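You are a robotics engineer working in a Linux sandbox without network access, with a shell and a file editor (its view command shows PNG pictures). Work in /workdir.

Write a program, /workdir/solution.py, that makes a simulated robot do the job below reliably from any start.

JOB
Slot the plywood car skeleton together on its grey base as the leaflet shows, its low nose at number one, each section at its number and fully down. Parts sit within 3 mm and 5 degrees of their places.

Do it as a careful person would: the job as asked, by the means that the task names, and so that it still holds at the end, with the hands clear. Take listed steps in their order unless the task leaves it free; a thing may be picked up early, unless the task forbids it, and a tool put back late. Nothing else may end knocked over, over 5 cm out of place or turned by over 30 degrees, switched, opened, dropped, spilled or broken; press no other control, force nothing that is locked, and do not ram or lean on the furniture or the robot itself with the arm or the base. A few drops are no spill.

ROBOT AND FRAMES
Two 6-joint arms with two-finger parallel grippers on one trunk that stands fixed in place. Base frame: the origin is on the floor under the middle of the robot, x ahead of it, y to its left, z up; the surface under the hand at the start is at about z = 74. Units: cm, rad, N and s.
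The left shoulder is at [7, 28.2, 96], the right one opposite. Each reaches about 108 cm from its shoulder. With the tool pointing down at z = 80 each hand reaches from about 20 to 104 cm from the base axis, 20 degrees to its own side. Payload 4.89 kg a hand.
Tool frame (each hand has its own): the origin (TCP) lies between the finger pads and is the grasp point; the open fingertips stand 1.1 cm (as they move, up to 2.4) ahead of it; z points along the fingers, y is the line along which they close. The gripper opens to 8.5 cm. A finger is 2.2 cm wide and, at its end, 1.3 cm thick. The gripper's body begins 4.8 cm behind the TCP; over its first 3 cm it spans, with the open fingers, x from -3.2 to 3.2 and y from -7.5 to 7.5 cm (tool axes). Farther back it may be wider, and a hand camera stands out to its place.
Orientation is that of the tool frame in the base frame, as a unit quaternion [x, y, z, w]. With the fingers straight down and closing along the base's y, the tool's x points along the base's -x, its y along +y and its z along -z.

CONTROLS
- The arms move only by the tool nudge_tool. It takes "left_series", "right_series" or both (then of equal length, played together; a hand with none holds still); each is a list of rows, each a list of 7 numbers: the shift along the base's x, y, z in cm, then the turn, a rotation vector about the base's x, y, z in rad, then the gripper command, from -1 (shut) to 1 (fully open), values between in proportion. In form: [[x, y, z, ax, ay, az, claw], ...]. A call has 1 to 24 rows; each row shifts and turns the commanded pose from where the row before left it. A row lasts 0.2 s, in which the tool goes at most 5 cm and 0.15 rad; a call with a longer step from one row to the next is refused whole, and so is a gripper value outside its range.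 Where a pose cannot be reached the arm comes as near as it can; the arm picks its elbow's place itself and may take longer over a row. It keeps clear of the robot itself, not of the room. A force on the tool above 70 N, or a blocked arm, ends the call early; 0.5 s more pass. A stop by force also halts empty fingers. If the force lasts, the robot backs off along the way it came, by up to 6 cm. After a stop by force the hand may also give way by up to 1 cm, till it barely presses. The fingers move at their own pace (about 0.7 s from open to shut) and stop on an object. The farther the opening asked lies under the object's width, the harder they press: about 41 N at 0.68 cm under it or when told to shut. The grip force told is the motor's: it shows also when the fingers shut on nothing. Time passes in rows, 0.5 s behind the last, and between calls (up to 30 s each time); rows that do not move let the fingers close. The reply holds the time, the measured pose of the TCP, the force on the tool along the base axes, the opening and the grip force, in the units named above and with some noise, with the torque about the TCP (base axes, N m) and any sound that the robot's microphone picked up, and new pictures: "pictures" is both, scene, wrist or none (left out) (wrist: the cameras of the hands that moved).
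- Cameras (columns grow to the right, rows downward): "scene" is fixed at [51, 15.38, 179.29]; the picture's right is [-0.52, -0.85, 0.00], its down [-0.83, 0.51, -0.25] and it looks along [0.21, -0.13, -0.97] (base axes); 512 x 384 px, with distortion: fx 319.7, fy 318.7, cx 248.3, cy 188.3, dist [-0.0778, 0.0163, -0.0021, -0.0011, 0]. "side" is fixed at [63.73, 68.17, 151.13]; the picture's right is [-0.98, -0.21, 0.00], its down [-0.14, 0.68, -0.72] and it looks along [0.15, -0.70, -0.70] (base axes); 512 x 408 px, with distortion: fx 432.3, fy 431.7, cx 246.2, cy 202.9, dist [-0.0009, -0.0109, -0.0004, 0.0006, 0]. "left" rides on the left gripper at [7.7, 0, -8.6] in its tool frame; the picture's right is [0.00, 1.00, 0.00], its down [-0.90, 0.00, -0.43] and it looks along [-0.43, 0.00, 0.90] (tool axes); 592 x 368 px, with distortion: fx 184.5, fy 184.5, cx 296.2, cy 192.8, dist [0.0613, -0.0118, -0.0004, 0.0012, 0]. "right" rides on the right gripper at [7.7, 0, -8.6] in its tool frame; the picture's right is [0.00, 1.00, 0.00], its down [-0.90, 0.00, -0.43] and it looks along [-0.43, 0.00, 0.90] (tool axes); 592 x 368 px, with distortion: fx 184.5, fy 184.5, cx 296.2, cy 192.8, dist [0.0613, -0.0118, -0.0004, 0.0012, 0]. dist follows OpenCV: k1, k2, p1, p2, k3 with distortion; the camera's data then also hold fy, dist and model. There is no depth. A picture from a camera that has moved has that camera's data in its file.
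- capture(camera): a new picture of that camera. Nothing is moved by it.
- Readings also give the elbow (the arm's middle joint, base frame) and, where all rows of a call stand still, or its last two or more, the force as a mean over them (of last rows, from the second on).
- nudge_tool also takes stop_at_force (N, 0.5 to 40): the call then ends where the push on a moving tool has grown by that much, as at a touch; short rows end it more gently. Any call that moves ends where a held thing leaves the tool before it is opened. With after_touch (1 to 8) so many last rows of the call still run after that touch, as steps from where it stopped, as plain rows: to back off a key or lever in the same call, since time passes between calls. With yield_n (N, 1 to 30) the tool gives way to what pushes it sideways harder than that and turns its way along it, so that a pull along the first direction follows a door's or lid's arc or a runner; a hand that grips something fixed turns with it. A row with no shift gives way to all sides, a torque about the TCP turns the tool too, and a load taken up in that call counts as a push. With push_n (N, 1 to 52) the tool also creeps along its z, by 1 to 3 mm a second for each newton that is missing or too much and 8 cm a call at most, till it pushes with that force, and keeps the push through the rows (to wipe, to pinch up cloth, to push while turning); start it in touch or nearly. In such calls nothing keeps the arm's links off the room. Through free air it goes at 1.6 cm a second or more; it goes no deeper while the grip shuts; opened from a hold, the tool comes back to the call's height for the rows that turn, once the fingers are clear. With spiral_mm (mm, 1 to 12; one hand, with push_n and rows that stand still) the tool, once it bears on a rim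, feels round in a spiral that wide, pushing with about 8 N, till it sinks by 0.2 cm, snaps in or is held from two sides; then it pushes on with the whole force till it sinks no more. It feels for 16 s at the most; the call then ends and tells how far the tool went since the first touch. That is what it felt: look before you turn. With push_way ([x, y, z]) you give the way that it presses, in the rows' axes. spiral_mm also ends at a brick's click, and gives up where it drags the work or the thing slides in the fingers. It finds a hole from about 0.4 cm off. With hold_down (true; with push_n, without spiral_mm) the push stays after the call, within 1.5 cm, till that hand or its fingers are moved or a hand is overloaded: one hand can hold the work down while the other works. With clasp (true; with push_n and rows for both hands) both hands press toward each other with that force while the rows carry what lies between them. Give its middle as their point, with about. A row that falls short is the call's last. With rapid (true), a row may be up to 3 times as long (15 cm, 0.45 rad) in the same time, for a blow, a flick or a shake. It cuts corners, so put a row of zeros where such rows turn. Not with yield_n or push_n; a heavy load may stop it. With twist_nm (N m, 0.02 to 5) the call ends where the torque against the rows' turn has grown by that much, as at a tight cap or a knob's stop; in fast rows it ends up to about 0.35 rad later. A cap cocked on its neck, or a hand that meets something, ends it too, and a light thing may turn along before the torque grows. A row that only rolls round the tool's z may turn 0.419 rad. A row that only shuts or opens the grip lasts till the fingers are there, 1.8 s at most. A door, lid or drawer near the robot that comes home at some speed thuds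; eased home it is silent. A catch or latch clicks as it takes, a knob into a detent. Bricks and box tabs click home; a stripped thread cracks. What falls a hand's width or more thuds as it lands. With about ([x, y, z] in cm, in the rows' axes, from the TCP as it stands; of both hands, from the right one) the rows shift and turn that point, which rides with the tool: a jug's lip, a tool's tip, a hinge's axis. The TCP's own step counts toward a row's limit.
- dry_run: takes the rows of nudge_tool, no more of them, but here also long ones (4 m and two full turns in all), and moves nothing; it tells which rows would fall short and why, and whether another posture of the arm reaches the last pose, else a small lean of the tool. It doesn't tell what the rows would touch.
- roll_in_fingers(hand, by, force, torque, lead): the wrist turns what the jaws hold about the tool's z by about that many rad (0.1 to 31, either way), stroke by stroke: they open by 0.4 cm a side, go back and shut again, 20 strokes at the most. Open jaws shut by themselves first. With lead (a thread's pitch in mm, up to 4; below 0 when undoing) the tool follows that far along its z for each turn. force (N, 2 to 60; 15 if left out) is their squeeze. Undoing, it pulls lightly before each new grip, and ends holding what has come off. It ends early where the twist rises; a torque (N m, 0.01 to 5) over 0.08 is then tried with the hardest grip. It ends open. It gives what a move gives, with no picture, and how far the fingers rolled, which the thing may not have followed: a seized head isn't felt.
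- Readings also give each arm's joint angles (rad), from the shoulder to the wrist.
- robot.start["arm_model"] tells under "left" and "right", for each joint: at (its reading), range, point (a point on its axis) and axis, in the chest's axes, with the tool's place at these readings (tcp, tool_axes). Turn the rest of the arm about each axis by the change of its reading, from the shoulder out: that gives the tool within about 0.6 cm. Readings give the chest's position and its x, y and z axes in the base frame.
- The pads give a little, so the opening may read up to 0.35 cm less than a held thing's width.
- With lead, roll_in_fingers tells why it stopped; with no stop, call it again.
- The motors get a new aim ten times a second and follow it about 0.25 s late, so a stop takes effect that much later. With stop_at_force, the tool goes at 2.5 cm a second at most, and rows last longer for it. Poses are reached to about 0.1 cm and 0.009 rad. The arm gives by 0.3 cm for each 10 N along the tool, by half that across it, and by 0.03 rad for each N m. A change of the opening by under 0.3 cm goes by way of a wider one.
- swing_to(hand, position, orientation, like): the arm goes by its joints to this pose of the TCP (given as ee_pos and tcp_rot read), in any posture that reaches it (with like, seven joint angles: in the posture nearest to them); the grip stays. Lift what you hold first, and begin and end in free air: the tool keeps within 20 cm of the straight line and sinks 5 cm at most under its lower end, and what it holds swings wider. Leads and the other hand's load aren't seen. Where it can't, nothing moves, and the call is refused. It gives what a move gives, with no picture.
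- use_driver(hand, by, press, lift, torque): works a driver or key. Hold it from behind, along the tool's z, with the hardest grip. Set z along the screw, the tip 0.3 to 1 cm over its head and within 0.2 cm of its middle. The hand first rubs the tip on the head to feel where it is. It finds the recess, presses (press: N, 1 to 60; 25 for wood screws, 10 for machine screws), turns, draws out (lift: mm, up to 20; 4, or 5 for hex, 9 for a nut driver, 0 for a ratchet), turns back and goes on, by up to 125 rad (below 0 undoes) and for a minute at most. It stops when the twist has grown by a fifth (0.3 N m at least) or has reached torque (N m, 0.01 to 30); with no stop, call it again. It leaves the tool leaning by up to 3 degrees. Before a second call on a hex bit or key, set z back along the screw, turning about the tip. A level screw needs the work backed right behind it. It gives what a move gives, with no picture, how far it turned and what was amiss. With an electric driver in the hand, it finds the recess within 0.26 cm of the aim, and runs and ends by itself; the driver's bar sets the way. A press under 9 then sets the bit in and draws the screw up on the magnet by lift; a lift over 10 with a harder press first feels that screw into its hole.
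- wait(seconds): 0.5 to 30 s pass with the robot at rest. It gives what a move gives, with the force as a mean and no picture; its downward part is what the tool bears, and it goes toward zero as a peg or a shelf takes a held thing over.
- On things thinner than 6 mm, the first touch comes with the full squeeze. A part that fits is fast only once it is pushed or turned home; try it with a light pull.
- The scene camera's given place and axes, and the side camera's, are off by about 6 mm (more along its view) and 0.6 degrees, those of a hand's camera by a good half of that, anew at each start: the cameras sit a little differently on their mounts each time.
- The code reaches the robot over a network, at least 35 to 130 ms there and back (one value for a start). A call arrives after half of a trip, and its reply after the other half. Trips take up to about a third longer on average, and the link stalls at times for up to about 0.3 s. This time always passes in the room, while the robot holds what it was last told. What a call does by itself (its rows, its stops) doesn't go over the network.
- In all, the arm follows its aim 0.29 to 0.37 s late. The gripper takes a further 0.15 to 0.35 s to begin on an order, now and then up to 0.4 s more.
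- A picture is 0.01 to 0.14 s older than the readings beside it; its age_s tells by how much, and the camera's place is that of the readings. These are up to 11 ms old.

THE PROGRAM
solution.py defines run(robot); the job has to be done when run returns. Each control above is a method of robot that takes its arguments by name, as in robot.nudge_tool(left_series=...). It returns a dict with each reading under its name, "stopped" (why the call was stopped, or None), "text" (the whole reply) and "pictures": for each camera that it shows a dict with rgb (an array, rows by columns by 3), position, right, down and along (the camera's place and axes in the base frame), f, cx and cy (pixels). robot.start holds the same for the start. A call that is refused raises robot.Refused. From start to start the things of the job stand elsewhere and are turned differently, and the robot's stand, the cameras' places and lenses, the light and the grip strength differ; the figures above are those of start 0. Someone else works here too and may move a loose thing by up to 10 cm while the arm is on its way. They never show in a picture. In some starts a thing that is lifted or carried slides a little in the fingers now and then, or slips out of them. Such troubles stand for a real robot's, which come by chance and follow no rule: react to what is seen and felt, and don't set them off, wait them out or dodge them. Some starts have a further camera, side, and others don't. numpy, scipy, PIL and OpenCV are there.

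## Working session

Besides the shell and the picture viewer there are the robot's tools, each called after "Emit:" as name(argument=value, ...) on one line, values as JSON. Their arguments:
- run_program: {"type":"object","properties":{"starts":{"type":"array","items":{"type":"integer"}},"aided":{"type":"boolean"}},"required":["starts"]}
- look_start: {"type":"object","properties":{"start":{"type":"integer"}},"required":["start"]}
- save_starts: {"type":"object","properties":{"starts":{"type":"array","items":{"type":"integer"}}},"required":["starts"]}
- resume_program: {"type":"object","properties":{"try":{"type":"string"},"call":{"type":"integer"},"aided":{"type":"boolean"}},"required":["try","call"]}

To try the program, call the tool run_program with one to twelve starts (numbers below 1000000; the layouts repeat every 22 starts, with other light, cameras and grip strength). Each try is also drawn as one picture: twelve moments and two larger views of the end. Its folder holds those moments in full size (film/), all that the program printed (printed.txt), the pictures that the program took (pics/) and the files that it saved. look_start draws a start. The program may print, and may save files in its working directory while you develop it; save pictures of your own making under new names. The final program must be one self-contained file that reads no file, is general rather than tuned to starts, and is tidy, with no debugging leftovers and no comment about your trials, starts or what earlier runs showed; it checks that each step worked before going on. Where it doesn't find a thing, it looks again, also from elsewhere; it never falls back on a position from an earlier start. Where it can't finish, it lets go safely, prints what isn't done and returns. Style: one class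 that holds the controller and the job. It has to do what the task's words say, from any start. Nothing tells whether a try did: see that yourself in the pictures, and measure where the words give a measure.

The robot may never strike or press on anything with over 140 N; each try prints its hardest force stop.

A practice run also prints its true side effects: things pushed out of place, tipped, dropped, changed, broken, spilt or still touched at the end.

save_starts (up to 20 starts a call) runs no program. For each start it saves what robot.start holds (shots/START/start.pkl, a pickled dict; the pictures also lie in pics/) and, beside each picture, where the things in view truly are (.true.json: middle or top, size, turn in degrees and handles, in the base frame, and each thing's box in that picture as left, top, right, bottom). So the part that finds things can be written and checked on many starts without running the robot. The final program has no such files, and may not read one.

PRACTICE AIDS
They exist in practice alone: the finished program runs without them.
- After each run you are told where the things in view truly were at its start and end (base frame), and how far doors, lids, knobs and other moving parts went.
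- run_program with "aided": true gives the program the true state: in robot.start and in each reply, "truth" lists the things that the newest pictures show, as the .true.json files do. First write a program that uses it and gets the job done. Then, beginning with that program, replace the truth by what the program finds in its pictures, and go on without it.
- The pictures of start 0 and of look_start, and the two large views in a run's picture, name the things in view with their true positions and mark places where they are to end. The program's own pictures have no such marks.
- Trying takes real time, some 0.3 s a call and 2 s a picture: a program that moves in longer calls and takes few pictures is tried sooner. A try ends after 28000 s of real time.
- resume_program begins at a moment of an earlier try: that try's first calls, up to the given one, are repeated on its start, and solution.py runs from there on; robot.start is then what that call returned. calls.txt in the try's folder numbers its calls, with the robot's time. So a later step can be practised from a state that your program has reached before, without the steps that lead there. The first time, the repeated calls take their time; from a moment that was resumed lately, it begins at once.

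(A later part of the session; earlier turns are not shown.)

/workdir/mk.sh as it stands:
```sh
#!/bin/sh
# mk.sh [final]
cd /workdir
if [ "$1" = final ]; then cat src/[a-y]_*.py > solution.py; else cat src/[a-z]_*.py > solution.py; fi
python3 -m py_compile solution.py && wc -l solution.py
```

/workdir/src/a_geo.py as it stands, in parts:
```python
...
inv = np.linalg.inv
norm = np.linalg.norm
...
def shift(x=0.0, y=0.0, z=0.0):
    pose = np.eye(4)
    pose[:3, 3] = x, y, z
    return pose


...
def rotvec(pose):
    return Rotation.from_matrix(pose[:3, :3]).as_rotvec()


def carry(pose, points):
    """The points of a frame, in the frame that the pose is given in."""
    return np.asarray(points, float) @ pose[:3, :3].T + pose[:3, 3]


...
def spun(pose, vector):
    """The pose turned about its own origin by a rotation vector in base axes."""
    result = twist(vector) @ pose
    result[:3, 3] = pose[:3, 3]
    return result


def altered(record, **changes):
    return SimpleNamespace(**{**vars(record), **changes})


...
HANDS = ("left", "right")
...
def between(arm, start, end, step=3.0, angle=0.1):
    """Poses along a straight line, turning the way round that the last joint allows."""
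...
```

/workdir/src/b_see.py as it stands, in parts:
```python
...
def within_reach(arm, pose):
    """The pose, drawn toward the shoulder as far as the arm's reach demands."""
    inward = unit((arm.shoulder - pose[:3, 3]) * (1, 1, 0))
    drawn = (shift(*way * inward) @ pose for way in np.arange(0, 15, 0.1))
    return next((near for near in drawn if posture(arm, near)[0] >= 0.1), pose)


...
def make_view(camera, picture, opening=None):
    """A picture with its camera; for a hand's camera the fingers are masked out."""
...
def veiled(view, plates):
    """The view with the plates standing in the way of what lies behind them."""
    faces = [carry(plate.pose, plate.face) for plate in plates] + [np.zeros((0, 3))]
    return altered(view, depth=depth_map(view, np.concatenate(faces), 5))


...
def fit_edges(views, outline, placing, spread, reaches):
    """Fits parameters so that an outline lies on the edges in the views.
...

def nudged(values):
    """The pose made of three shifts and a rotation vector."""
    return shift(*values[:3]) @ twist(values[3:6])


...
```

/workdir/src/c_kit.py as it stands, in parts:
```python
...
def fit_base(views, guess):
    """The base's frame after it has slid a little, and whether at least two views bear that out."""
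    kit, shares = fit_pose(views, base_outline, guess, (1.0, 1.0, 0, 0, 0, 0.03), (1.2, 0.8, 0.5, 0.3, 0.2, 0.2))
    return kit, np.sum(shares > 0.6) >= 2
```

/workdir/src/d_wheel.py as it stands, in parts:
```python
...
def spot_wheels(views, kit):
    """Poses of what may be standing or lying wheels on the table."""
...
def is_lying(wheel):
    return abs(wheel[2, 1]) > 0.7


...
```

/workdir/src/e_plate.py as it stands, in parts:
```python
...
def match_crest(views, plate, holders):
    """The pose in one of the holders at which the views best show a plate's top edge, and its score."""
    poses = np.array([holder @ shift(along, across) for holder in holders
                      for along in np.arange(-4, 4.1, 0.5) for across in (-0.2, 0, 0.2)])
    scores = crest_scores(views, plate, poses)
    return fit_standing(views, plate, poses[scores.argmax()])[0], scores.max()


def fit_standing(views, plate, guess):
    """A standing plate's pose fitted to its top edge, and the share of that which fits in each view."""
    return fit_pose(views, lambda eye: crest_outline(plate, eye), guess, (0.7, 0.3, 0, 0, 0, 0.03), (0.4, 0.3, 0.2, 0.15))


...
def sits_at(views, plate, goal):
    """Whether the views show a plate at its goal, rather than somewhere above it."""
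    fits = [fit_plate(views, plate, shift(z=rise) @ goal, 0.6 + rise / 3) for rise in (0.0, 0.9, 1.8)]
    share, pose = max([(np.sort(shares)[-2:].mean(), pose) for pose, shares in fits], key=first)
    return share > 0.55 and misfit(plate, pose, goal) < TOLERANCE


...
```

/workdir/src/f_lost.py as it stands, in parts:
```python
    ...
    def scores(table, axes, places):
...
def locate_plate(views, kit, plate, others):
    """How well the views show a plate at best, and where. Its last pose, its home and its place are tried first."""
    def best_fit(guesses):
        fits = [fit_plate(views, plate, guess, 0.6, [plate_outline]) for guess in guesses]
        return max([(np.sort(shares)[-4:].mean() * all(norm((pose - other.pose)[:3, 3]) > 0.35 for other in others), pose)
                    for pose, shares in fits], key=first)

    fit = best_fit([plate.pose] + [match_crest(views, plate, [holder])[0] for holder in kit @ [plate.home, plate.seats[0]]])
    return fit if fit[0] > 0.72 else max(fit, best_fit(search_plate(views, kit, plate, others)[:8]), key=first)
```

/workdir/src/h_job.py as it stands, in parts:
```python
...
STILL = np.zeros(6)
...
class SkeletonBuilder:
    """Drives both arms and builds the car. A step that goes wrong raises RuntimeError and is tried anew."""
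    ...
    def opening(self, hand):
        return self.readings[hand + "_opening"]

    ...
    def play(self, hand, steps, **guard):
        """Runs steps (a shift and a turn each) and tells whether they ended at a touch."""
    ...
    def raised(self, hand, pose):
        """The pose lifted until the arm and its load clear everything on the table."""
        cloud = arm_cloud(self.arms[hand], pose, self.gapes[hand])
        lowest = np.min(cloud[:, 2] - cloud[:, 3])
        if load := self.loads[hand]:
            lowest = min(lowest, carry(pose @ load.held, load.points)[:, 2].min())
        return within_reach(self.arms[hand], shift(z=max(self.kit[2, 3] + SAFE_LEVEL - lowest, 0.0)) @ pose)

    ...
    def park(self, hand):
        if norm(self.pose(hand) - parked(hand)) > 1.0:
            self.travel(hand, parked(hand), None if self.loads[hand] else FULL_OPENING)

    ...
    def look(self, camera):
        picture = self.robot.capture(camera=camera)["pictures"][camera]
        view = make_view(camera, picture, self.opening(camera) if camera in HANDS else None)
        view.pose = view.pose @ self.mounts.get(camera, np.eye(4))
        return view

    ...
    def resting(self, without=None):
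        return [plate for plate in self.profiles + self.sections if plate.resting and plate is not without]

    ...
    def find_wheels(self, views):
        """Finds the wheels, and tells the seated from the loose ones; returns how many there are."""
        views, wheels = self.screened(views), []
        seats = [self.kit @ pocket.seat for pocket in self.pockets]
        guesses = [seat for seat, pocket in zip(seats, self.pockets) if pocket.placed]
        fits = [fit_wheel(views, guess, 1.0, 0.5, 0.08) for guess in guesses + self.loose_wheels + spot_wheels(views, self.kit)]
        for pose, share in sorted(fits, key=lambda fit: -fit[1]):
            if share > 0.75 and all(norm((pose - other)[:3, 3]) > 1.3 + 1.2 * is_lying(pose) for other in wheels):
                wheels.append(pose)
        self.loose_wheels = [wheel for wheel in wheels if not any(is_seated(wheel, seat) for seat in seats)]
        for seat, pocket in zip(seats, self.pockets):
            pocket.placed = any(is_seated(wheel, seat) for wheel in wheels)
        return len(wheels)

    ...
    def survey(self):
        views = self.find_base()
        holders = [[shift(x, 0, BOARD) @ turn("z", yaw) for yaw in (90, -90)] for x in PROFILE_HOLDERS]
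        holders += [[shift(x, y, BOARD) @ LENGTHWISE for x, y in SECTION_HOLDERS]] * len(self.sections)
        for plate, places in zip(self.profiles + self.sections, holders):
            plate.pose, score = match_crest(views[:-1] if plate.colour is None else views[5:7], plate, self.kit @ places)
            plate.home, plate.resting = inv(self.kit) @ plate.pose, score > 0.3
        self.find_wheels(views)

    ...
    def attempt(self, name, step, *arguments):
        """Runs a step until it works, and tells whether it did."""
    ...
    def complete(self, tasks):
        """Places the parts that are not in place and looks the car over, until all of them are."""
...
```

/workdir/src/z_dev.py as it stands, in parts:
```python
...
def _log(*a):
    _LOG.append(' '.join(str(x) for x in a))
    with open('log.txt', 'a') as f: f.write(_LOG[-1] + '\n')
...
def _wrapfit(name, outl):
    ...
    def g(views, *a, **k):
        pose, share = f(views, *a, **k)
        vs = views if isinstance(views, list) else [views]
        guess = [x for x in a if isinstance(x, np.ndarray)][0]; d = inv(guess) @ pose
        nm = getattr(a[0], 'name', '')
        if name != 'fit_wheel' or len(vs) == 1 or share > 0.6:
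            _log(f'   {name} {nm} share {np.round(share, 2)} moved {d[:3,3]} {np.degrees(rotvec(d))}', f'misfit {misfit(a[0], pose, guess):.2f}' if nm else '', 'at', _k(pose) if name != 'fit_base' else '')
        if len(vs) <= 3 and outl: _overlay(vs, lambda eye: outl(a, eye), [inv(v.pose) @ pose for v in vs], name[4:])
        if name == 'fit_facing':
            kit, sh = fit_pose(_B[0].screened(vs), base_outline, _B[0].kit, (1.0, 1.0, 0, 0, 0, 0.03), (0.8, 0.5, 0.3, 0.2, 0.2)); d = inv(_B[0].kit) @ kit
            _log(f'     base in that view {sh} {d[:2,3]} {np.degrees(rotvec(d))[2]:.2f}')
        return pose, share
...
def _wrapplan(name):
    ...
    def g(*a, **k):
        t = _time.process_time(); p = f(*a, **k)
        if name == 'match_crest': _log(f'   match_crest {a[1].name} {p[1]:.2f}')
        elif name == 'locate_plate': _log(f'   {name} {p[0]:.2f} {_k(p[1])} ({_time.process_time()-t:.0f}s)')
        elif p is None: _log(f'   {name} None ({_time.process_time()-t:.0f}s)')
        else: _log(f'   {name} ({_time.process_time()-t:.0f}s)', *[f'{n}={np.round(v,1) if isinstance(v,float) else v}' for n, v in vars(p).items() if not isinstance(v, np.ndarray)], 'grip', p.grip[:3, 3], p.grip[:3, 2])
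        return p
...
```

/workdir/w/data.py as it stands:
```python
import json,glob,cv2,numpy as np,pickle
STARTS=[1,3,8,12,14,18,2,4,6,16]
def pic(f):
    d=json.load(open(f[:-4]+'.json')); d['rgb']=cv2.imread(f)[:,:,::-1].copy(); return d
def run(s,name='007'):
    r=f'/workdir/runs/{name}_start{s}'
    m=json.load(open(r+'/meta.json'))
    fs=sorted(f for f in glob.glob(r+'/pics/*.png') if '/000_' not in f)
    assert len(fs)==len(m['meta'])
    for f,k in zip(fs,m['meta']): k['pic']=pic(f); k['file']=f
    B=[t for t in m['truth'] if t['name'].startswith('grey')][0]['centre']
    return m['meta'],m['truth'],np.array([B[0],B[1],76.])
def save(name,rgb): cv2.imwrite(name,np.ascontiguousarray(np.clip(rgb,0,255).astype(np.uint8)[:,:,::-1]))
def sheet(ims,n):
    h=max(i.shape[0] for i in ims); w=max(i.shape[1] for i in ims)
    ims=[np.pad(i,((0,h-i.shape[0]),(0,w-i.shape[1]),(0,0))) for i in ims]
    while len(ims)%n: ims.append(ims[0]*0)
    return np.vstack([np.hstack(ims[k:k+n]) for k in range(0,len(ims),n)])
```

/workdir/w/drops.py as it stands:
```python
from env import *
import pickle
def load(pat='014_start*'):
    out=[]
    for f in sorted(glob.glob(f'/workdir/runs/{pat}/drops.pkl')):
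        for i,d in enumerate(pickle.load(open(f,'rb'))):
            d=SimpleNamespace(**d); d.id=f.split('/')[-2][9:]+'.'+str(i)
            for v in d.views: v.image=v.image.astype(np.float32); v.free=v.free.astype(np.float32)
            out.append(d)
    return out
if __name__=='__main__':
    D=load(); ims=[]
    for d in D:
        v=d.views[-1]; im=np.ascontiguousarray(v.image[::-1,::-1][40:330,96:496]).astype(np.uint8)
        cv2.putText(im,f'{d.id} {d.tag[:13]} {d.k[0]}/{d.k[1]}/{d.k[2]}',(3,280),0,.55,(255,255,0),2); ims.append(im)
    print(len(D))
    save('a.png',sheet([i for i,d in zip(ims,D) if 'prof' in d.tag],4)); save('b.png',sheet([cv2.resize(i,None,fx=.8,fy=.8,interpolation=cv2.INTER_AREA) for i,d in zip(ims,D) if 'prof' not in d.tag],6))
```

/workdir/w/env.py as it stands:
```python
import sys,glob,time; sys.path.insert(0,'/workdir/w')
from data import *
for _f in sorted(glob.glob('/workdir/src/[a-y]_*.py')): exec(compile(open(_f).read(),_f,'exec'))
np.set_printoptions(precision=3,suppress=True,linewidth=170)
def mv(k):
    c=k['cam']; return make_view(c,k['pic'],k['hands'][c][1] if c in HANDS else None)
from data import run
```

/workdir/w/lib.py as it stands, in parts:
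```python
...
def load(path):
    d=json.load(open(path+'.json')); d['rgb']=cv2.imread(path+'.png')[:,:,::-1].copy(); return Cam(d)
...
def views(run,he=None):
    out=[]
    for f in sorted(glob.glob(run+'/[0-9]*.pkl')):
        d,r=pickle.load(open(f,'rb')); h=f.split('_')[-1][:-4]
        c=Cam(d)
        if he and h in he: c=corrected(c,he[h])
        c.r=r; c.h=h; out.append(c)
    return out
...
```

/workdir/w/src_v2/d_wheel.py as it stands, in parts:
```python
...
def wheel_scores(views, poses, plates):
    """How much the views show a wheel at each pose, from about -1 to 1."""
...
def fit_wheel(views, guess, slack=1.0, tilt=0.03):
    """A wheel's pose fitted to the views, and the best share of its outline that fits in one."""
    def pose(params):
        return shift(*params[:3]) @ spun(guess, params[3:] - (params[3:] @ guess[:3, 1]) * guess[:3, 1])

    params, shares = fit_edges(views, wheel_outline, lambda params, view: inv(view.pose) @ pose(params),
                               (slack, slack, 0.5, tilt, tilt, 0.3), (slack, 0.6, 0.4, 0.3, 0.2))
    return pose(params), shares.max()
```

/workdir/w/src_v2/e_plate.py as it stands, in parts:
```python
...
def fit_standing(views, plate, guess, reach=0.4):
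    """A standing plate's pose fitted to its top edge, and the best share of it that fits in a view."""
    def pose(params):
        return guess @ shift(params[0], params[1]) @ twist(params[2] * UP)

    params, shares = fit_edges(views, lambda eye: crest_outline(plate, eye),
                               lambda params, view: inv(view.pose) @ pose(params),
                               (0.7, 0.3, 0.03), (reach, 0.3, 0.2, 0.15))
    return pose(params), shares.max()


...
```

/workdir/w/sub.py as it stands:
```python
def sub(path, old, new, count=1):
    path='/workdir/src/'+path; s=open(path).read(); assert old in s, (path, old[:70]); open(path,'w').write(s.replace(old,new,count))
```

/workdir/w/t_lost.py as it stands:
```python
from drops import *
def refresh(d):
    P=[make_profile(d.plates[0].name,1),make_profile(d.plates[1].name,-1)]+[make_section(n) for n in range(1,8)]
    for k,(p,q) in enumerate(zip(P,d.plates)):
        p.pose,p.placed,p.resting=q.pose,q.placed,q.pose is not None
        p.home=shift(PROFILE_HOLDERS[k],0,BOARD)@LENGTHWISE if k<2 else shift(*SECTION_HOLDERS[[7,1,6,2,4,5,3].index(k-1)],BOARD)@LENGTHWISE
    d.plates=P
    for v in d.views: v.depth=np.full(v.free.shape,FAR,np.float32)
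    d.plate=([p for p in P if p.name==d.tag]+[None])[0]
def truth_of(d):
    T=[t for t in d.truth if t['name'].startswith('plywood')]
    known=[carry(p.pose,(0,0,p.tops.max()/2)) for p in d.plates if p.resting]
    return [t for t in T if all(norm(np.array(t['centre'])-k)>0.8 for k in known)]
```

```bash
cd /workdir && sed -i 's/share {np.round(share, 2)}/share {np.round(1.0 * share, 2)}/' src/z_dev.py && cut -c1-230 runs/015_start12/log.txt | grep -v "^#[0-9]* capture" | sed -n '/== place_plate/,/Traceback/p' | head -50; grep -h "match_crest" runs/015_*/log.txt | awk '{print $NF}' | sort | head -4 | tr '\n' ' '; grep fit_wheel runs/015_start11/log.txt | cut -c1-150
```

```text
== place_plate the far side profile
   plan_plate (1s) cost=0.9 width=0.4 gape=1.1 hand=left grip [ 2.52  0.   11.3 ] [-0.17  0.   -0.98]
#37 t70 L n14 d[ 35.06 -42.97  -9.63] r1.579 g1.1  -> [15.21  2.5  16.52] F[0.3, 0.2, -0.2] T[-0.02, 0.03, 0.01] o1.08 0.0N
   fit_standing the far side profile share [0.96] moved [-0.01 -0.04  0.  ] [ 0.    0.   -0.13] misfit 0.04 at [15.15 -0.01 -1.2 ] x[-0.0, 1.0, 0.0] y[-1.0, -0.0, 0.0] z[0.0, 0.0, 1.0]
#39 t73 L n8 d[-0.06  0.01 -3.62] r0.000 g1.1 {'stop_at_force': 5} -> [15.03  2.39 12.77] F[-0.3, 0.1, 0.7] T[0.01, -0.02, 0.0] o1.08 0.0N
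#40 t75 L n6 d[ 0.12  0.12 -2.67] r0.000 g1.1 {'stop_at_force': 5} -> [15.16  2.62 10.19] F[-0.1, 0.0, -0.2] T[0.0, 0.01, 0.01] o1.08 0.2N
#41 t76 L n1 d[0. 0. 0.] r0.000 g0.0  -> [15.16  2.61 10.17] F[0.18, 0.03, 0.0] T[0.01, -0.04, -0.04] o0.39 39.1N
#42 t78 L n6 d[0.  0.  2.8] r0.000 g0.0 {'stop_at_force': 15} -> [15.15  2.56 13.01] F[0.3, -0.6, -1.2] T[0.03, 0.0, -0.03] o0.39 38.7N
#43 t81 L n10 d[-11.15   0.06  12.16] r0.005 g0.0  -> [ 3.91  2.57 25.24] F[-0.6, -0.2, -0.9] T[0.02, 0.01, 0.01] o0.39 38.7N
#44 t86 R n20 d[-20.82  37.63  -2.11] r1.633 g8.5  -> [-11.53   0.06  20.45] F[0.3, 0.2, -0.3] T[-0.01, 0.0, -0.02] o8.51 0.1N
   fit_facing the far side profile share [0.88] moved [0.01 0.   0.01] [ 0.    0.08 -0.  ] misfit 0.02 at [ 3.89 -0.06 13.84] x[0.0, 1.0, -0.0] y[-1.0, 0.0, -0.0] z[-0.0, 0.0, 1.0]
     base in that view [0.9] [-0.02  0.02] 0.00
#46 t90 L n16 d[ 0.11  0.06 -7.94] r0.000 g0.0 {'stop_at_force': 5} -> [ 4.19  2.66 17.11] F[-0.4, 0.6, -0.6] T[0.05, -0.03, -0.01] o0.39 39.4N
#47 t92 L n6 d[-0.2  -0.05 -2.65] r0.000 g0.0 {'stop_at_force': 5} -> [ 4.04  2.6  14.49] F[-0.2, 0.3, -1.8] T[0.04, 0.01, -0.03] o0.39 39.1N
   fit_facing the far side profile share [0.77] moved [-0.    0.   -0.07] [ 0.   -0.16  0.  ] misfit 0.08 at [ 4.05 -0.01  3.06] x[0.0, 1.0, 0.0] y[-1.0, 0.0, -0.0] z[-0.0, -0.0, 1.0]
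     base in that view [0.75] [-0.02  0.01] 0.01
#49 t94 L n3 d[ 0.   0.  -0.3] r0.000 g0.0  -> [ 4.04  2.6  14.12] F[0.12, 0.01, -0.97] T[0.02, -0.02, 0.0] o0.39 38.9N
#50 t95 L n3 d[ 0.   0.  -0.3] r0.000 g0.0  -> [ 4.04  2.59 13.91] F[0.18, 0.26, -0.95] T[0.01, 0.0, 0.02] o0.39 39.2N
#51 t96 L n3 d[ 0.   0.  -0.3] r0.000 g0.0  -> [ 4.02  2.59 13.61] F[-0.53, -0.13, 0.37] T[0.17, 0.08, 0.06] o0.39 39.2N
#52 t98 L n3 d[-0.01  0.   -0.3 ] r0.000 g0.0  -> [ 4.04  2.68 13.28] F[-0.56, -0.66, -0.12] T[0.05, 0.04, 0.05] o0.39 38.3N
#53 t99 L n3 d[-0.01 -0.01 -0.25] r0.000 g0.0  -> [ 3.99  2.58 13.16] F[-0.35, -2.14, 2.73] T[0.31, 0.06, 0.09] o0.39 39.5N
#54 t100 L n1 d[ 0.   -0.17  0.3 ] r0.000 g0.0  -> [ 3.92  2.44 13.24] F[-0.6, 0.0, -1.7] T[0.26, -0.06, 0.0] o0.39 38.9N
#55 t101 L n3 d[ 0.    0.   -0.19] r0.000 g0.0  -> [ 3.93  2.5  13.16] F[0.17, 2.22, -0.63] T[0.15, -0.01, -0.02] o0.39 39.4N
#56 t103 L n3 d[ 0.    0.07 -0.12] r0.000 g0.0  -> [ 3.93  2.53 13.06] F[-0.03, 1.67, -0.09] T[0.06, 0.01, -0.03] o0.39 39.6N
#57 t104 L n5 d[ 0.08  0.06 -1.63] r0.000 g0.0 {'stop_at_force': 5} -> [ 3.99  2.51 11.4 ] F[-0.5, 0.0, -0.4] T[0.02, 0.03, -0.01] o0.39 39.3N
#58 t106 L n1 d[0. 0. 0.] r0.000 g1.1  -> [ 3.98  2.52 11.28] F[0.04, 0.3, 0.13] T[0.01, -0.04, 0.01] o1.07 0.1N
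#59 t107 L n3 d[0. 0. 3.] r0.000 g1.1  -> [ 4.11  2.41 14.43] F[0.4, -0.3, 0.4] T[0.0, 0.0, 0.03] o1.07 0.1N
   fit_plate the far side profile share [0.85 0.62] moved [-0.11  0.14  0.1 ] [ 0.43  0.26 -0.07] misfit 0.17 at [ 3.86 -0.11  0.1 ] x[0.0, 1.0, -0.0] y[-1.0, 0.0, 0.01] z[0.01, 0.0, 1.0]
   fit_plate the far side profile share [0.85 0.62] moved [-0.11  0.14 -0.8 ] [ 0.43  0.25 -0.07] misfit 0.81 at [ 3.86 -0.11  0.1 ] x[0.0, 1.0, -0.0] y[-1.0, 0.0, 0.01] z[0.01, 0.0, 1.0]
   fit_plate the far side profile share [0.68 0.35] moved [-0.08 -0.07  0.26] [-0.78 -0.12  0.01] misfit 0.28 at [ 4.07 -0.08  2.06] x[-0.0, 1.0, 0.0] y[-1.0, -0.0, -0.01] z[-0.01, -0.0, 1.0]
== place_plate the near side profile
== find_plate the near side profile
#62 t111 R n13 d[ -8.47 -46.6    5.53] r0.876 g8.5  -> [-20.05 -46.69  25.92] F[-0.5, 1.0, 0.1] T[0.0, 0.02, -0.02] o8.51 0.0N
#63 t112 L n2 d[0. 0. 2.] r0.000 g1.1  -> [ 4.2   2.45 16.36] F[-0.1, 0.7, -0.2] T[0.01, -0.01, -0.02] o1.07 0.0N
#64 t118 L n24 d[11.63  5.45  4.84] r3.017 g8.5  -> [15.74  7.99 21.22] F[0.2, 0.3, 0.6] T[0.01, 0.0, -0.02] o8.53 0.0N
#65 t119 L n4 d[1.46 0.69 0.6 ] r0.379 g8.5  -> [17.28  8.62 21.77] F[0.2, 0.4, -0.6] T[0.01, -0.01, 0.0] o8.53 0.1N
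#67 t122 L n12 d[-1.71 -1.49 -0.65] r0.880 g8.5  -> [15.5   7.21 21.17] F[-0.8, 0.5, 0.7] T[-0.03, 0.02, 0.0] o8.53 0.0N
#69 t126 L n14 d[-1.15 -2.1   1.12] r1.124 g8.5  -> [14.23  5.08 22.29] F[-0.7, -0.3, 0.7] T[0.01, 0.0, -0.03] o8.53 0.0N
#71 t128 L n7 d[-3.09 -5.06 -1.48] r0.642 g8.5  -> [11.14 -0.04 20.92] F[-0.9, 0.4, -0.2] T[0.01, 0.02, -0.03] o8.53 0.0N
#73 t132 L n15 d[-31.09  45.55   5.07] r0.644 g8.5  -> [-19.94  45.49  25.57] F[-0.3, -0.1, -0.5] T[0.0, 0.02, 0.0] o8.53 0.1N
#74 t136 R n14 d[35.57 39.6  -4.8 ] r1.126 g8.5  -> [15.7  -6.87 20.88] F[0.2, 0.7, 0.3] T[-0.01, -0.03, -0.03] o8.51 0.1N
#76 t139 R n12 d[ 1.43 -1.79  0.92] r0.879 g8.5  -> [16.97 -8.87 21.94] F[-0.2, 0.0, 0.1] T[-0.01, -0.01, -0.01] o8.51 0.0N
!! find_plate UFuncTypeError(<ufunc 'multiply'>, 'same_kind', dtype('float64'), dtype('bool'), 2)
!! place_plate UFuncTypeError(<ufunc 'multiply'>, 'same_kind', dtype('float64'), dtype('bool'), 2)
Traceback (most recent call last):
0.28 0.30 0.31 0.35    fit_wheel  share 1.0 moved [ 0.02 -0.29 -0.  ] [ 0.55 -0.   -3.39]  at [  7.28 -26.05   1.5 ] x[0.32, 0.95, -0.0] y[-0.95, 0.32, 0.01] z[0.01, -0.0
   fit_wheel  share 1.0 moved [ 0.22 -0.49  0.01] [ 0.12  0.   11.69]  at [ -5.28 -21.49   1.51] x[0.98, 0.2, 0.0] y[-0.2, 0.98, 0.0] z[0.0, -0.0, 1.0
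   fit_wheel  share 1.0 moved [-0.89 -0.04  0.03] [-0.38 -0.    3.12]  at [ 22.11 -24.04   1.53] x[1.0, 0.05, -0.0] y[-0.05, 1.0, -0.01] z[-0.0, 0.01,
   fit_wheel  share 0.69 moved [-0.24 -0.25  0.28] [8.97 0.   2.86]  at [33.33 -9.81  0.98] x[0.95, 0.31, 0.0] y[-0.3, 0.94, 0.16] z[0.04, -0.15, 0.99
   fit_wheel  share 0.79 moved [ 0.29  0.05 -0.32] [ 1.85 -0.   -1.61]  at [33.79  0.05  0.38] x[1.0, -0.03, -0.0] y[0.03, 1.0, 0.03] z[-0.0, -0.03, 1
   fit_wheel  share 0.77 moved [-0.18  0.4  -0.52] [-1.27  0.   -0.5 ]  at [-6.9  28.82  0.98] x[0.01, 1.0, 0.0] y[-1.0, 0.01, -0.02] z[-0.02, 0.0, 1.
   fit_wheel  share 0.69 moved [ 0.14  0.22 -0.16] [-0.05  0.   -0.3 ]  at [-2.22 -1.86  2.54] x[0.01, 1.0, 0.0] y[-1.0, 0.01, -0.0] z[-0.0, 0.0, 1.0]
```

View /workdir/runs/015_start11/film.png

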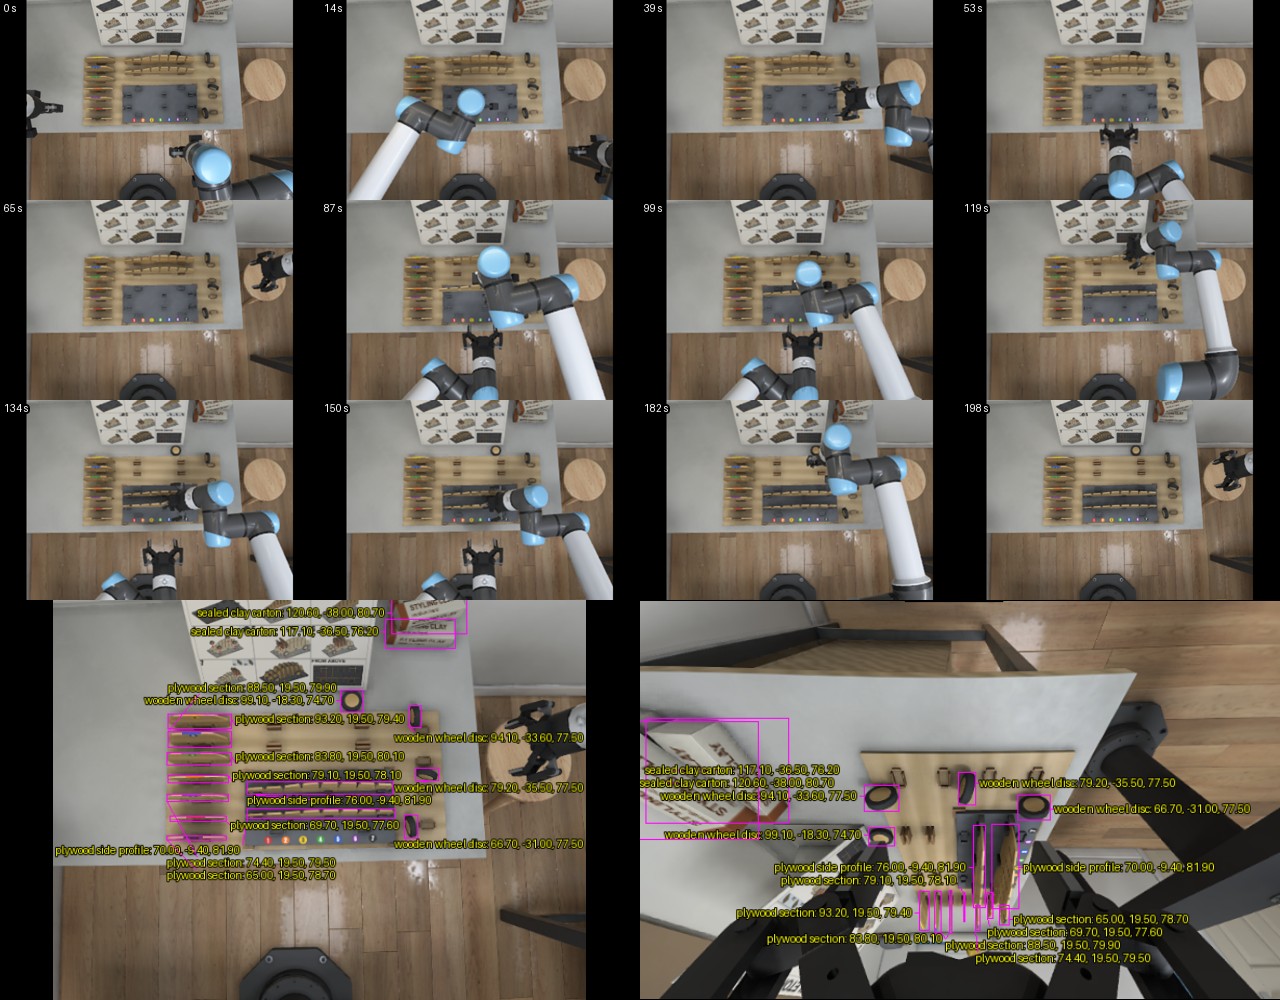

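```bash
cd /workdir && cut -c1-200 runs/015_start11/log.txt | grep -v "^#[0-9]* capture" | sed -n '/== place_plate the near/,+9p'; for s in 0 7 11 12; do grep -h "match_crest" runs/015_start$s/log.txt | awk '{printf $NF" "}'; echo; grep -h "fit_standing" runs/015_start$s/log.txt | head -2 | cut -c1-150; done; grep -h "fit_plate.*share" runs/015_start{0,7,11}/log.txt | awk 'NR%3==1' | cut -c1-140
```

```text
== place_plate the near side profile
   plan_plate (1s) cost=1.7 width=0.4 gape=1.1 hand=right grip [-3.3   0.   11.54] [ 0.5   0.   -0.87]
#60 t112 L n15 d[-8.57 55.56  5.41] r0.871 g8.5  -> [-20.6   55.2   25.86] F[-0.1, 0.8, -1.4] T[-0.01, -0.01, -0.04] o8.53 0.1N
#61 t114 R n6 d[16.65 -1.42  1.6 ] r0.535 g1.1  -> [20.59 -3.43 16.5 ] F[0.0, 0.8, -0.2] T[0.0, 0.05, 0.01] o1.1 0.0N
   fit_standing the near side profile share [0.87] moved [0.01 0.06 0.  ] [ 0.    0.   -0.35] misfit 0.08 at [20.54  0.06 -1.2 ] x[0.0, 1.0, 0.0] y[-1.0, 0.0, 0.0] z[0.0, 0.0, 1.0]
#63 t116 R n7 d[-0.04  0.19 -3.37] r0.000 g1.1 {'stop_at_force': 5} -> [20.6  -3.04 13.32] F[0.1, -0.1, 0.2] T[0.01, -0.01, 0.0] o1.1 0.0N
#64 t118 R n6 d[-0.06 -0.21 -2.99] r0.000 g1.1 {'stop_at_force': 5} -> [20.6  -3.21 10.3 ] F[0.6, -0.3, -0.1] T[-0.05, 0.0, 0.01] o1.1 0.0N
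#65 t120 R n1 d[0. 0. 0.] r0.000 g0.0  -> [20.58 -3.2  10.29] F[-0.44, -0.01, -0.11] T[0.03, 0.09, -0.02] o0.42 32.7N
#66 t122 R n6 d[0.  0.  2.8] r0.000 g0.0 {'stop_at_force': 15} -> [20.46 -3.22 13.12] F[0.1, -0.2, -1.0] T[-0.05, 0.0, 0.04] o0.42 33.5N
#67 t126 R n14 d[-22.46   0.02  12.17] r0.007 g0.0  -> [-1.94 -3.36 25.24] F[0.5, 0.5, -1.0] T[-0.03, 0.0, 0.0] o0.42 33.1N
0.43 0.31 0.64 0.64 0.51 0.66 0.52 0.70 0.45 
   fit_standing the far side profile share [0.42 0.79 0.76 0.65 0.9  0.93 0.65 0.93 0.9  0.26 0.64 0.42 0.87 0.09 0.95 0.74] moved [0.09 0.02 0.  ] [0
   fit_standing the near side profile share [0.5  0.43 0.   0.46 0.73 0.32 0.11 0.84 0.29 0.   0.35 0.38 0.64 0.23 0.91 0.74] moved [0.05 0.03 0.  ] [
0.46 0.35 0.64 0.65 0.54 0.67 0.54 0.69 0.42 
   fit_standing the far side profile share [0.58 0.89 0.54 0.6  0.83 1.   0.9  0.96 0.93 0.23 0.37 0.58 0.78 0.13 0.97 0.85] moved [0.08 0.03 0.  ] [0
   fit_standing the near side profile share [0.36 0.11 0.   0.49 0.7  0.28 0.03 0.78 0.39 0.   0.29 0.5  0.67 0.09 0.81 0.81] moved [0.06 0.03 0.  ] [
0.48 0.30 0.65 0.65 0.48 0.67 0.54 0.68 0.47 
   fit_standing the far side profile share [0.42 0.75 0.92 0.73 0.9  0.95 0.75 0.92 0.82 0.26 0.6  0.5  0.9  0.09 1.   0.75] moved [ 0.07 -0.01  0.  ]
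   fit_standing the near side profile share [0.36 0.43 0.   0.42 0.77 0.04 0.07 0.86 0.03 0.   0.29 0.31 0.65 0.05 0.94 0.77] moved [ 0.05 -0.    0.  
0.47 0.28 0.64 0.69 0.48 0.66 0.52 0.69 0.53 
   fit_standing the far side profile share [0.42 0.79 0.96 0.83 0.79 1.   0.9  0.89 0.86 0.52 0.45 0.38 0.75 0.89 0.62 0.88] moved [-0.01 -0.    0.  ]
   fit_standing the near side profile share [0.5  0.46 0.26 0.39 0.68 0.6  0.1  0.71 0.5  0.   0.06 0.36 0.55 0.09 0.96 0.62] moved [0.02 0.04 0.  ] [
   fit_plate the far side profile share [0.81 0.7 ] moved [0.05 0.11 0.07] [0.2  0.   0.07] misfit 0.13 at [3.89 0.05 0.07] x[-0.0, 1.0, -0.
   fit_plate the near side profile share [0.78 0.67] moved [-0.04  0.12  0.08] [ 0.48  0.43 -0.02] misfit 0.13 at [-2.12 -0.04  0.08] x[0.0,
   fit_plate the far side profile share [0.72 0.84] moved [-0.04  0.09  0.09] [-0.14  0.17 -0.02] misfit 0.14 at [ 3.91 -0.04  0.09] x[0.0, 
   fit_plate the near side profile share [0.74 0.67] moved [-0.13 -0.01  0.08] [-0.34  0.37 -0.05] misfit 0.14 at [-1.99 -0.13  0.08] x[0.0,
   fit_plate the far side profile share [0.7  0.84] moved [ 0.1  -0.02  0.12] [-0.81 -0.06  0.06] misfit 0.17 at [4.02 0.1  0.12] x[-0.0, 1.
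   fit_plate the near side profile share [0.61 0.63] moved [0.05 0.22 0.15] [ 0.43 -0.05  0.12] misfit 0.24 at [-2.22  0.05  0.15] x[-0.0, 1
```

```bash
cd /workdir/w && cat > rundata.py <<'EOF'
from env import *
import pickle
def load_run(r):
    r='/workdir/runs/'+r; st=SimpleNamespace(**pickle.load(open(r+'/state.pkl','rb')))
    fs=[f for f in sorted(glob.glob(r+'/pics/*.png')) if '/000_' not in f]; V=[]
    for f,(n,c,o) in zip(fs,st.views):
        assert c in f
        v=make_view(c,pic(f),o); v.pose=v.pose@st.mounts[c]; v.n=n; v.file=f; V.append(v)
    st.views=V; return st
EOF
cat > t_w4.py <<'EOF'
from rundata import *
import t_lost
def fitw(views,guess):
    def pose(params): return shift(*params[:3]) @ spun(guess, params[3:] - (params[3:] @ guess[:3, 1]) * guess[:3, 1])
    params, shares = fit_edges(views, wheel_outline, lambda params, view: inv(view.pose) @ pose(params),(1,1,.5,.08,.08,.3), (1, 0.6, 0.4, 0.3, 0.2))
    return pose(params), shares
rows=[]
def test(tag,views,kit,truth):
    got=0
    for g in spot_wheels(views,kit):
        p,sh=fitw(views,g); ok=any(norm(p[:3,3]-t)<0.6 for t in truth); s=np.sort(sh)[::-1]
        if s[0]>0.6 or ok: rows.append((ok,s[0],s[1],wheel_scores(views,p[None])[0],tag,carry(inv(kit),p[:3,3]).round(1),is_lying(p)))
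TR={'11':[[94.1,-33.6,77.5],[66.7,-31,77.5],[79.2,-35.5,77.5],[96.1,-17.7,77.5],[99.1,-18.3,74.7]],'12':[[92.3,-35.6,76.7],[82.3,-14.8,77.5],[93.9,-29.1,77.5],[71.1,-35.3,76.7]],'7':[[79.1,-40.3,76.7],[102.2,-29.4,76.7],[67.9,-39.3,76.7],[70.4,-30.7,77.5]],'0':[[65.5,-23.4,77.5],[75.5,-35.8,74.7],[93.9,-26,77.5],[91.1,-35.2,76.7]]}
for s in TR:
    st=load_run('015_start'+s)
    home=[altered(p,pose=st.kit@p.home) for p in st.plates]
    test(s+'a',[veiled(v,home) for v in st.views[:17]],st.kit,TR[s])
    if s!='12': test(s+'b',[veiled(v,st.plates) for v in st.views[-9:]],st.kit,TR[s])
F={**pickle.load(open('f1.pkl','rb')),**pickle.load(open('f2.pkl','rb'))}
for d in t_lost.load()[::2]:
    t_lost.refresh(d)
    T=[t['centre'] for t in d.truth if 'wheel' in t['name']]+[w[:3,3] for w in d.loose]
    test(d.id,[veiled(v,[p for p in d.plates if p.resting]) for v in d.views],d.kit,T)
T=np.array([r[1:4] for r in rows if r[0]]); print('true',len(T),np.percentile(T,(0,3,10,50),axis=0).round(2))
for r in sorted([r for r in rows if r[0]],key=lambda r:r[1]+r[2]+r[3])[:10]: print('T',np.round(r[1:4],2),*r[4:])
for r in sorted([r for r in rows if not r[0]],key=lambda r:-r[1]-r[2]-r[3])[:16]: print('F',np.round(r[1:4],2),*r[4:])
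EOF
time OMP_NUM_THREADS=1 python3 t_w4.py
```

```text
true 103 [[0.64 0.   0.  ]
 [0.84 0.69 0.38]
 [0.94 0.78 0.44]
 [1.   0.97 0.56]]
T [0.64 0.   0.41] 19.2 [  0.8 -29.3   1.5] False
T [0.84 0.   0.51] 27.3 [ 11.8 -36.4   0.6] False
T [0.76 0.62 0.41] 19.0 [  0.8 -29.3   1.5] False
T [0.79 0.75 0.39] 18.1 [ 11.8 -14.    1.6] False
T [1.   0.97 0.  ] 24.0 [7.3 4.1 0.7] True
T [0.94 0.8  0.34] 16.1 [ -4.5 -29.9   1.6] False
T [1.   0.69 0.39] 25.3 [ -9.8 -33.4  -0.9] True
T [0.86 0.74 0.49] 19.2 [ 39.7 -30.5   0.8] False
T [0.92 0.8  0.38] 26.1 [ 16.7 -27.7   1.6] False
T [0.84 0.81 0.49] 15.2 [ -8.6 -36.3   0.8] False
F [0.85 0.77 0.46] 17.1 [ 24.4 -21.6   1.3] False
F [0.73 0.69 0.46] 24.2 [37.1  1.8  1. ] False
F [0.69 0.6  0.56] 11a [33.3 -9.8  1. ] False
F [0.67 0.4  0.56] 19.2 [ 1.4 18.1  3.4] False
F [0.77 0.38 0.42] 23.0 [38.1 -6.9  0.7] False
F [0.67 0.54 0.36] 27.1 [31.  -2.2  0.6] False
F [0.71 0.54 0.31] 16.1 [37.9 -5.9  0.8] False
F [0.65 0.54 0.3 ] 16.3 [38.2 -5.8  0.7] False
F [0.79 0.26 0.41] 11a [33.8  0.   0.4] False
F [0.77 0.64 0.  ] 23.0 [5.4 5.1 2.6] False
F [0.77 0.63 0.  ] 11a [-6.9 28.8  1. ] False
F [0.73 0.38 0.28] 7b [ 31.2 -24.8  -1. ] True
F [0.67 0.44 0.26] 0a [ 20.  -36.4  -1.4] True
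F [0.63 0.43 0.26] 0a [32.6  1.7  0.6] False
F [0.69 0.31 0.3 ] 11a [-2.2 -1.9  2.5] False
F [0.75 0.21 0.34] 0a [30.3 -8.2  0.5] False
real	0m42.302s
user	0m41.965s
sys	0m1.740s
```

```bash
cd /workdir/w && python3 - <<'EOF'
from sub import sub
sub('d_wheel.py',"and the best share of its outline that fits in one.","and the share of its outline that fits in the best of them.")
sub('d_wheel.py',"    return pose(params), shares.max()","    return pose(params), mean_of_best(shares, 2)")
sub('b_see.py','''def nudged(values):''','''def mean_of_best(shares, count):
    return np.sort(shares)[-count:].mean()


def nudged(values):''')
sub('e_plate.py',"np.sort(shares)[-2:].mean()","mean_of_best(shares, 2)")
sub('f_lost.py',"np.sort(shares)[-4:].mean()","mean_of_best(shares, 4)")
sub('c_kit.py',"np.sum(shares > 0.6) >= 2","mean_of_best(shares, 2) > 0.62")
sub('c_kit.py',"and whether at least two views bear that out","and whether the views bear that out")
sub('h_job.py','''            if share > 0.75 and all(norm((pose - other)[:3, 3]) > 1.3 + 1.2 * is_lying(pose) for other in wheels):
                wheels.append(pose)
''','''            if share > 0.75 and len(wheels) < len(seats) and all(norm((pose - other)[:3, 3]) > 2.0 for other in wheels):
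                wheels.append(pose)
''')
sub('h_job.py','''        for plate, places in zip(self.profiles + self.sections, holders):
            plate.pose, score = match_crest(views[:-1] if plate.colour is None else views[5:7], plate, self.kit @ places)
            plate.home, plate.resting = inv(self.kit) @ plate.pose, score > 0.3
''','''        matches = [(*match_crest(views[:-1] if plate.colour is None else views[5:7], plate, self.kit @ places), plate)
                   for plate, places in zip(self.profiles + self.sections, holders)]
        for score, pose, plate in sorted(matches, key=first, reverse=True):
            plate.pose, plate.home = pose, inv(self.kit) @ pose
            plate.resting = score > 0.18 and all(norm((pose - other.pose)[:3, 3]) > 2.0 for other in self.resting(plate))
''')
sub('e_plate.py','''"""The pose in one of the holders at which the views best show a plate's top edge, and its score."""''','''"""How well the views show a plate's top edge in one of the holders at best, and its pose there."""''')
sub('e_plate.py',"return fit_standing(views, plate, poses[scores.argmax()])[0], scores.max()","return scores.max(), fit_standing(views, plate, poses[scores.argmax()])[0]")
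sub('f_lost.py',"match_crest(views, plate, [holder])[0]","match_crest(views, plate, [holder])[1]")
sub('z_dev.py',"{a[1].name} {p[1]:.2f}","{a[1].name} {p[0]:.2f}")
EOF
cd .. && ./mk.sh && cat > src/zz_drops.txt <<'EOF'

# ---- dev: practise recovery by opening the fingers on the way
_DROP = {}; _RNG = [None]
_travel = SkeletonBuilder.travel
def _travel_drop(b, hand, target, gape=None):
    load = b.loads[hand]; name = getattr(load, 'name', 'wheel')
    if not load or _DROP.get(name, 0) <= 0: return _travel(b, hand, target, gape)
    _DROP[name] -= 1
    arm, start = b.arms[hand], b.pose(hand)
    top = b.raised(hand, start)
    way = [within_reach(arm, p) for p in between(arm, start, top, 3.0)]
    n0 = len(way)
    way += [b.raised(hand, p) for p in between(arm, top, b.raised(hand, target), 3.0, 0.14)]
    poses = [start] + way + [way[-1]] * 2
    steps = [np.append(e[:3, 3] - s[:3, 3], rotvec(e @ inv(s))) for s, e in zip(poses, poses[1:])]
    steps = [st / c for st in steps for c in [int(max(norm(st[:3]) / 4.95, norm(st[3:]) / 0.148)) + 1] for _ in range(c)]
    k = _RNG[0].integers(max(n0 - 2, 0), len(steps) - 2)
    g = min((b.opening(hand) + 0.6) / 4.25 - 1, 1)
    rows = [list(map(float, st)) + [-1.0 if i < k else float(g)] for i, st in enumerate(steps[:k + 5])]
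    _log('   DROP', name, k, n0, len(steps))
    for f in range(0, len(rows), 24): b.readings = b.robot.nudge_tool(**{hand + '_series': rows[f:f + 24]})
    b.play(hand, [STILL] * 6)
SkeletonBuilder.travel = _travel_drop
def _build(b):
    rng = _RNG[0] = np.random.default_rng(int(abs(b.readings['left_ee_pos'][0]) * 1000) + _SEED)
    _DROP.clear()
    profiles = [(b.place_plate, p) for p in b.profiles]
    b.attempt('the survey', b.survey)
    if _MODE == 'A':
        for p in b.profiles: _DROP[p.name] = 1
        b.complete(profiles)
    else:
        b.complete(profiles)
        _DROP['wheel'] = 2
        if _MODE == 'B': b.complete(profiles + [(b.place_wheel, p) for p in b.pockets])
        picks = [b.sections[i] for i in sorted(rng.permutation(7)[:2 if _MODE == 'B' else 4])]
        for p in picks: _DROP[p.name] = 1
        for p in picks:
            if not b.attempt(p.name, b.place_plate, p): b.attempt('letting go', b.put_back)
    for h in HANDS: b.park(h)
    b.look('scene')
    print([p.name for p in b.profiles + b.pockets + b.sections if p.placed])
SkeletonBuilder.build = _build
EOF
```

```text
1700 solution.py
```

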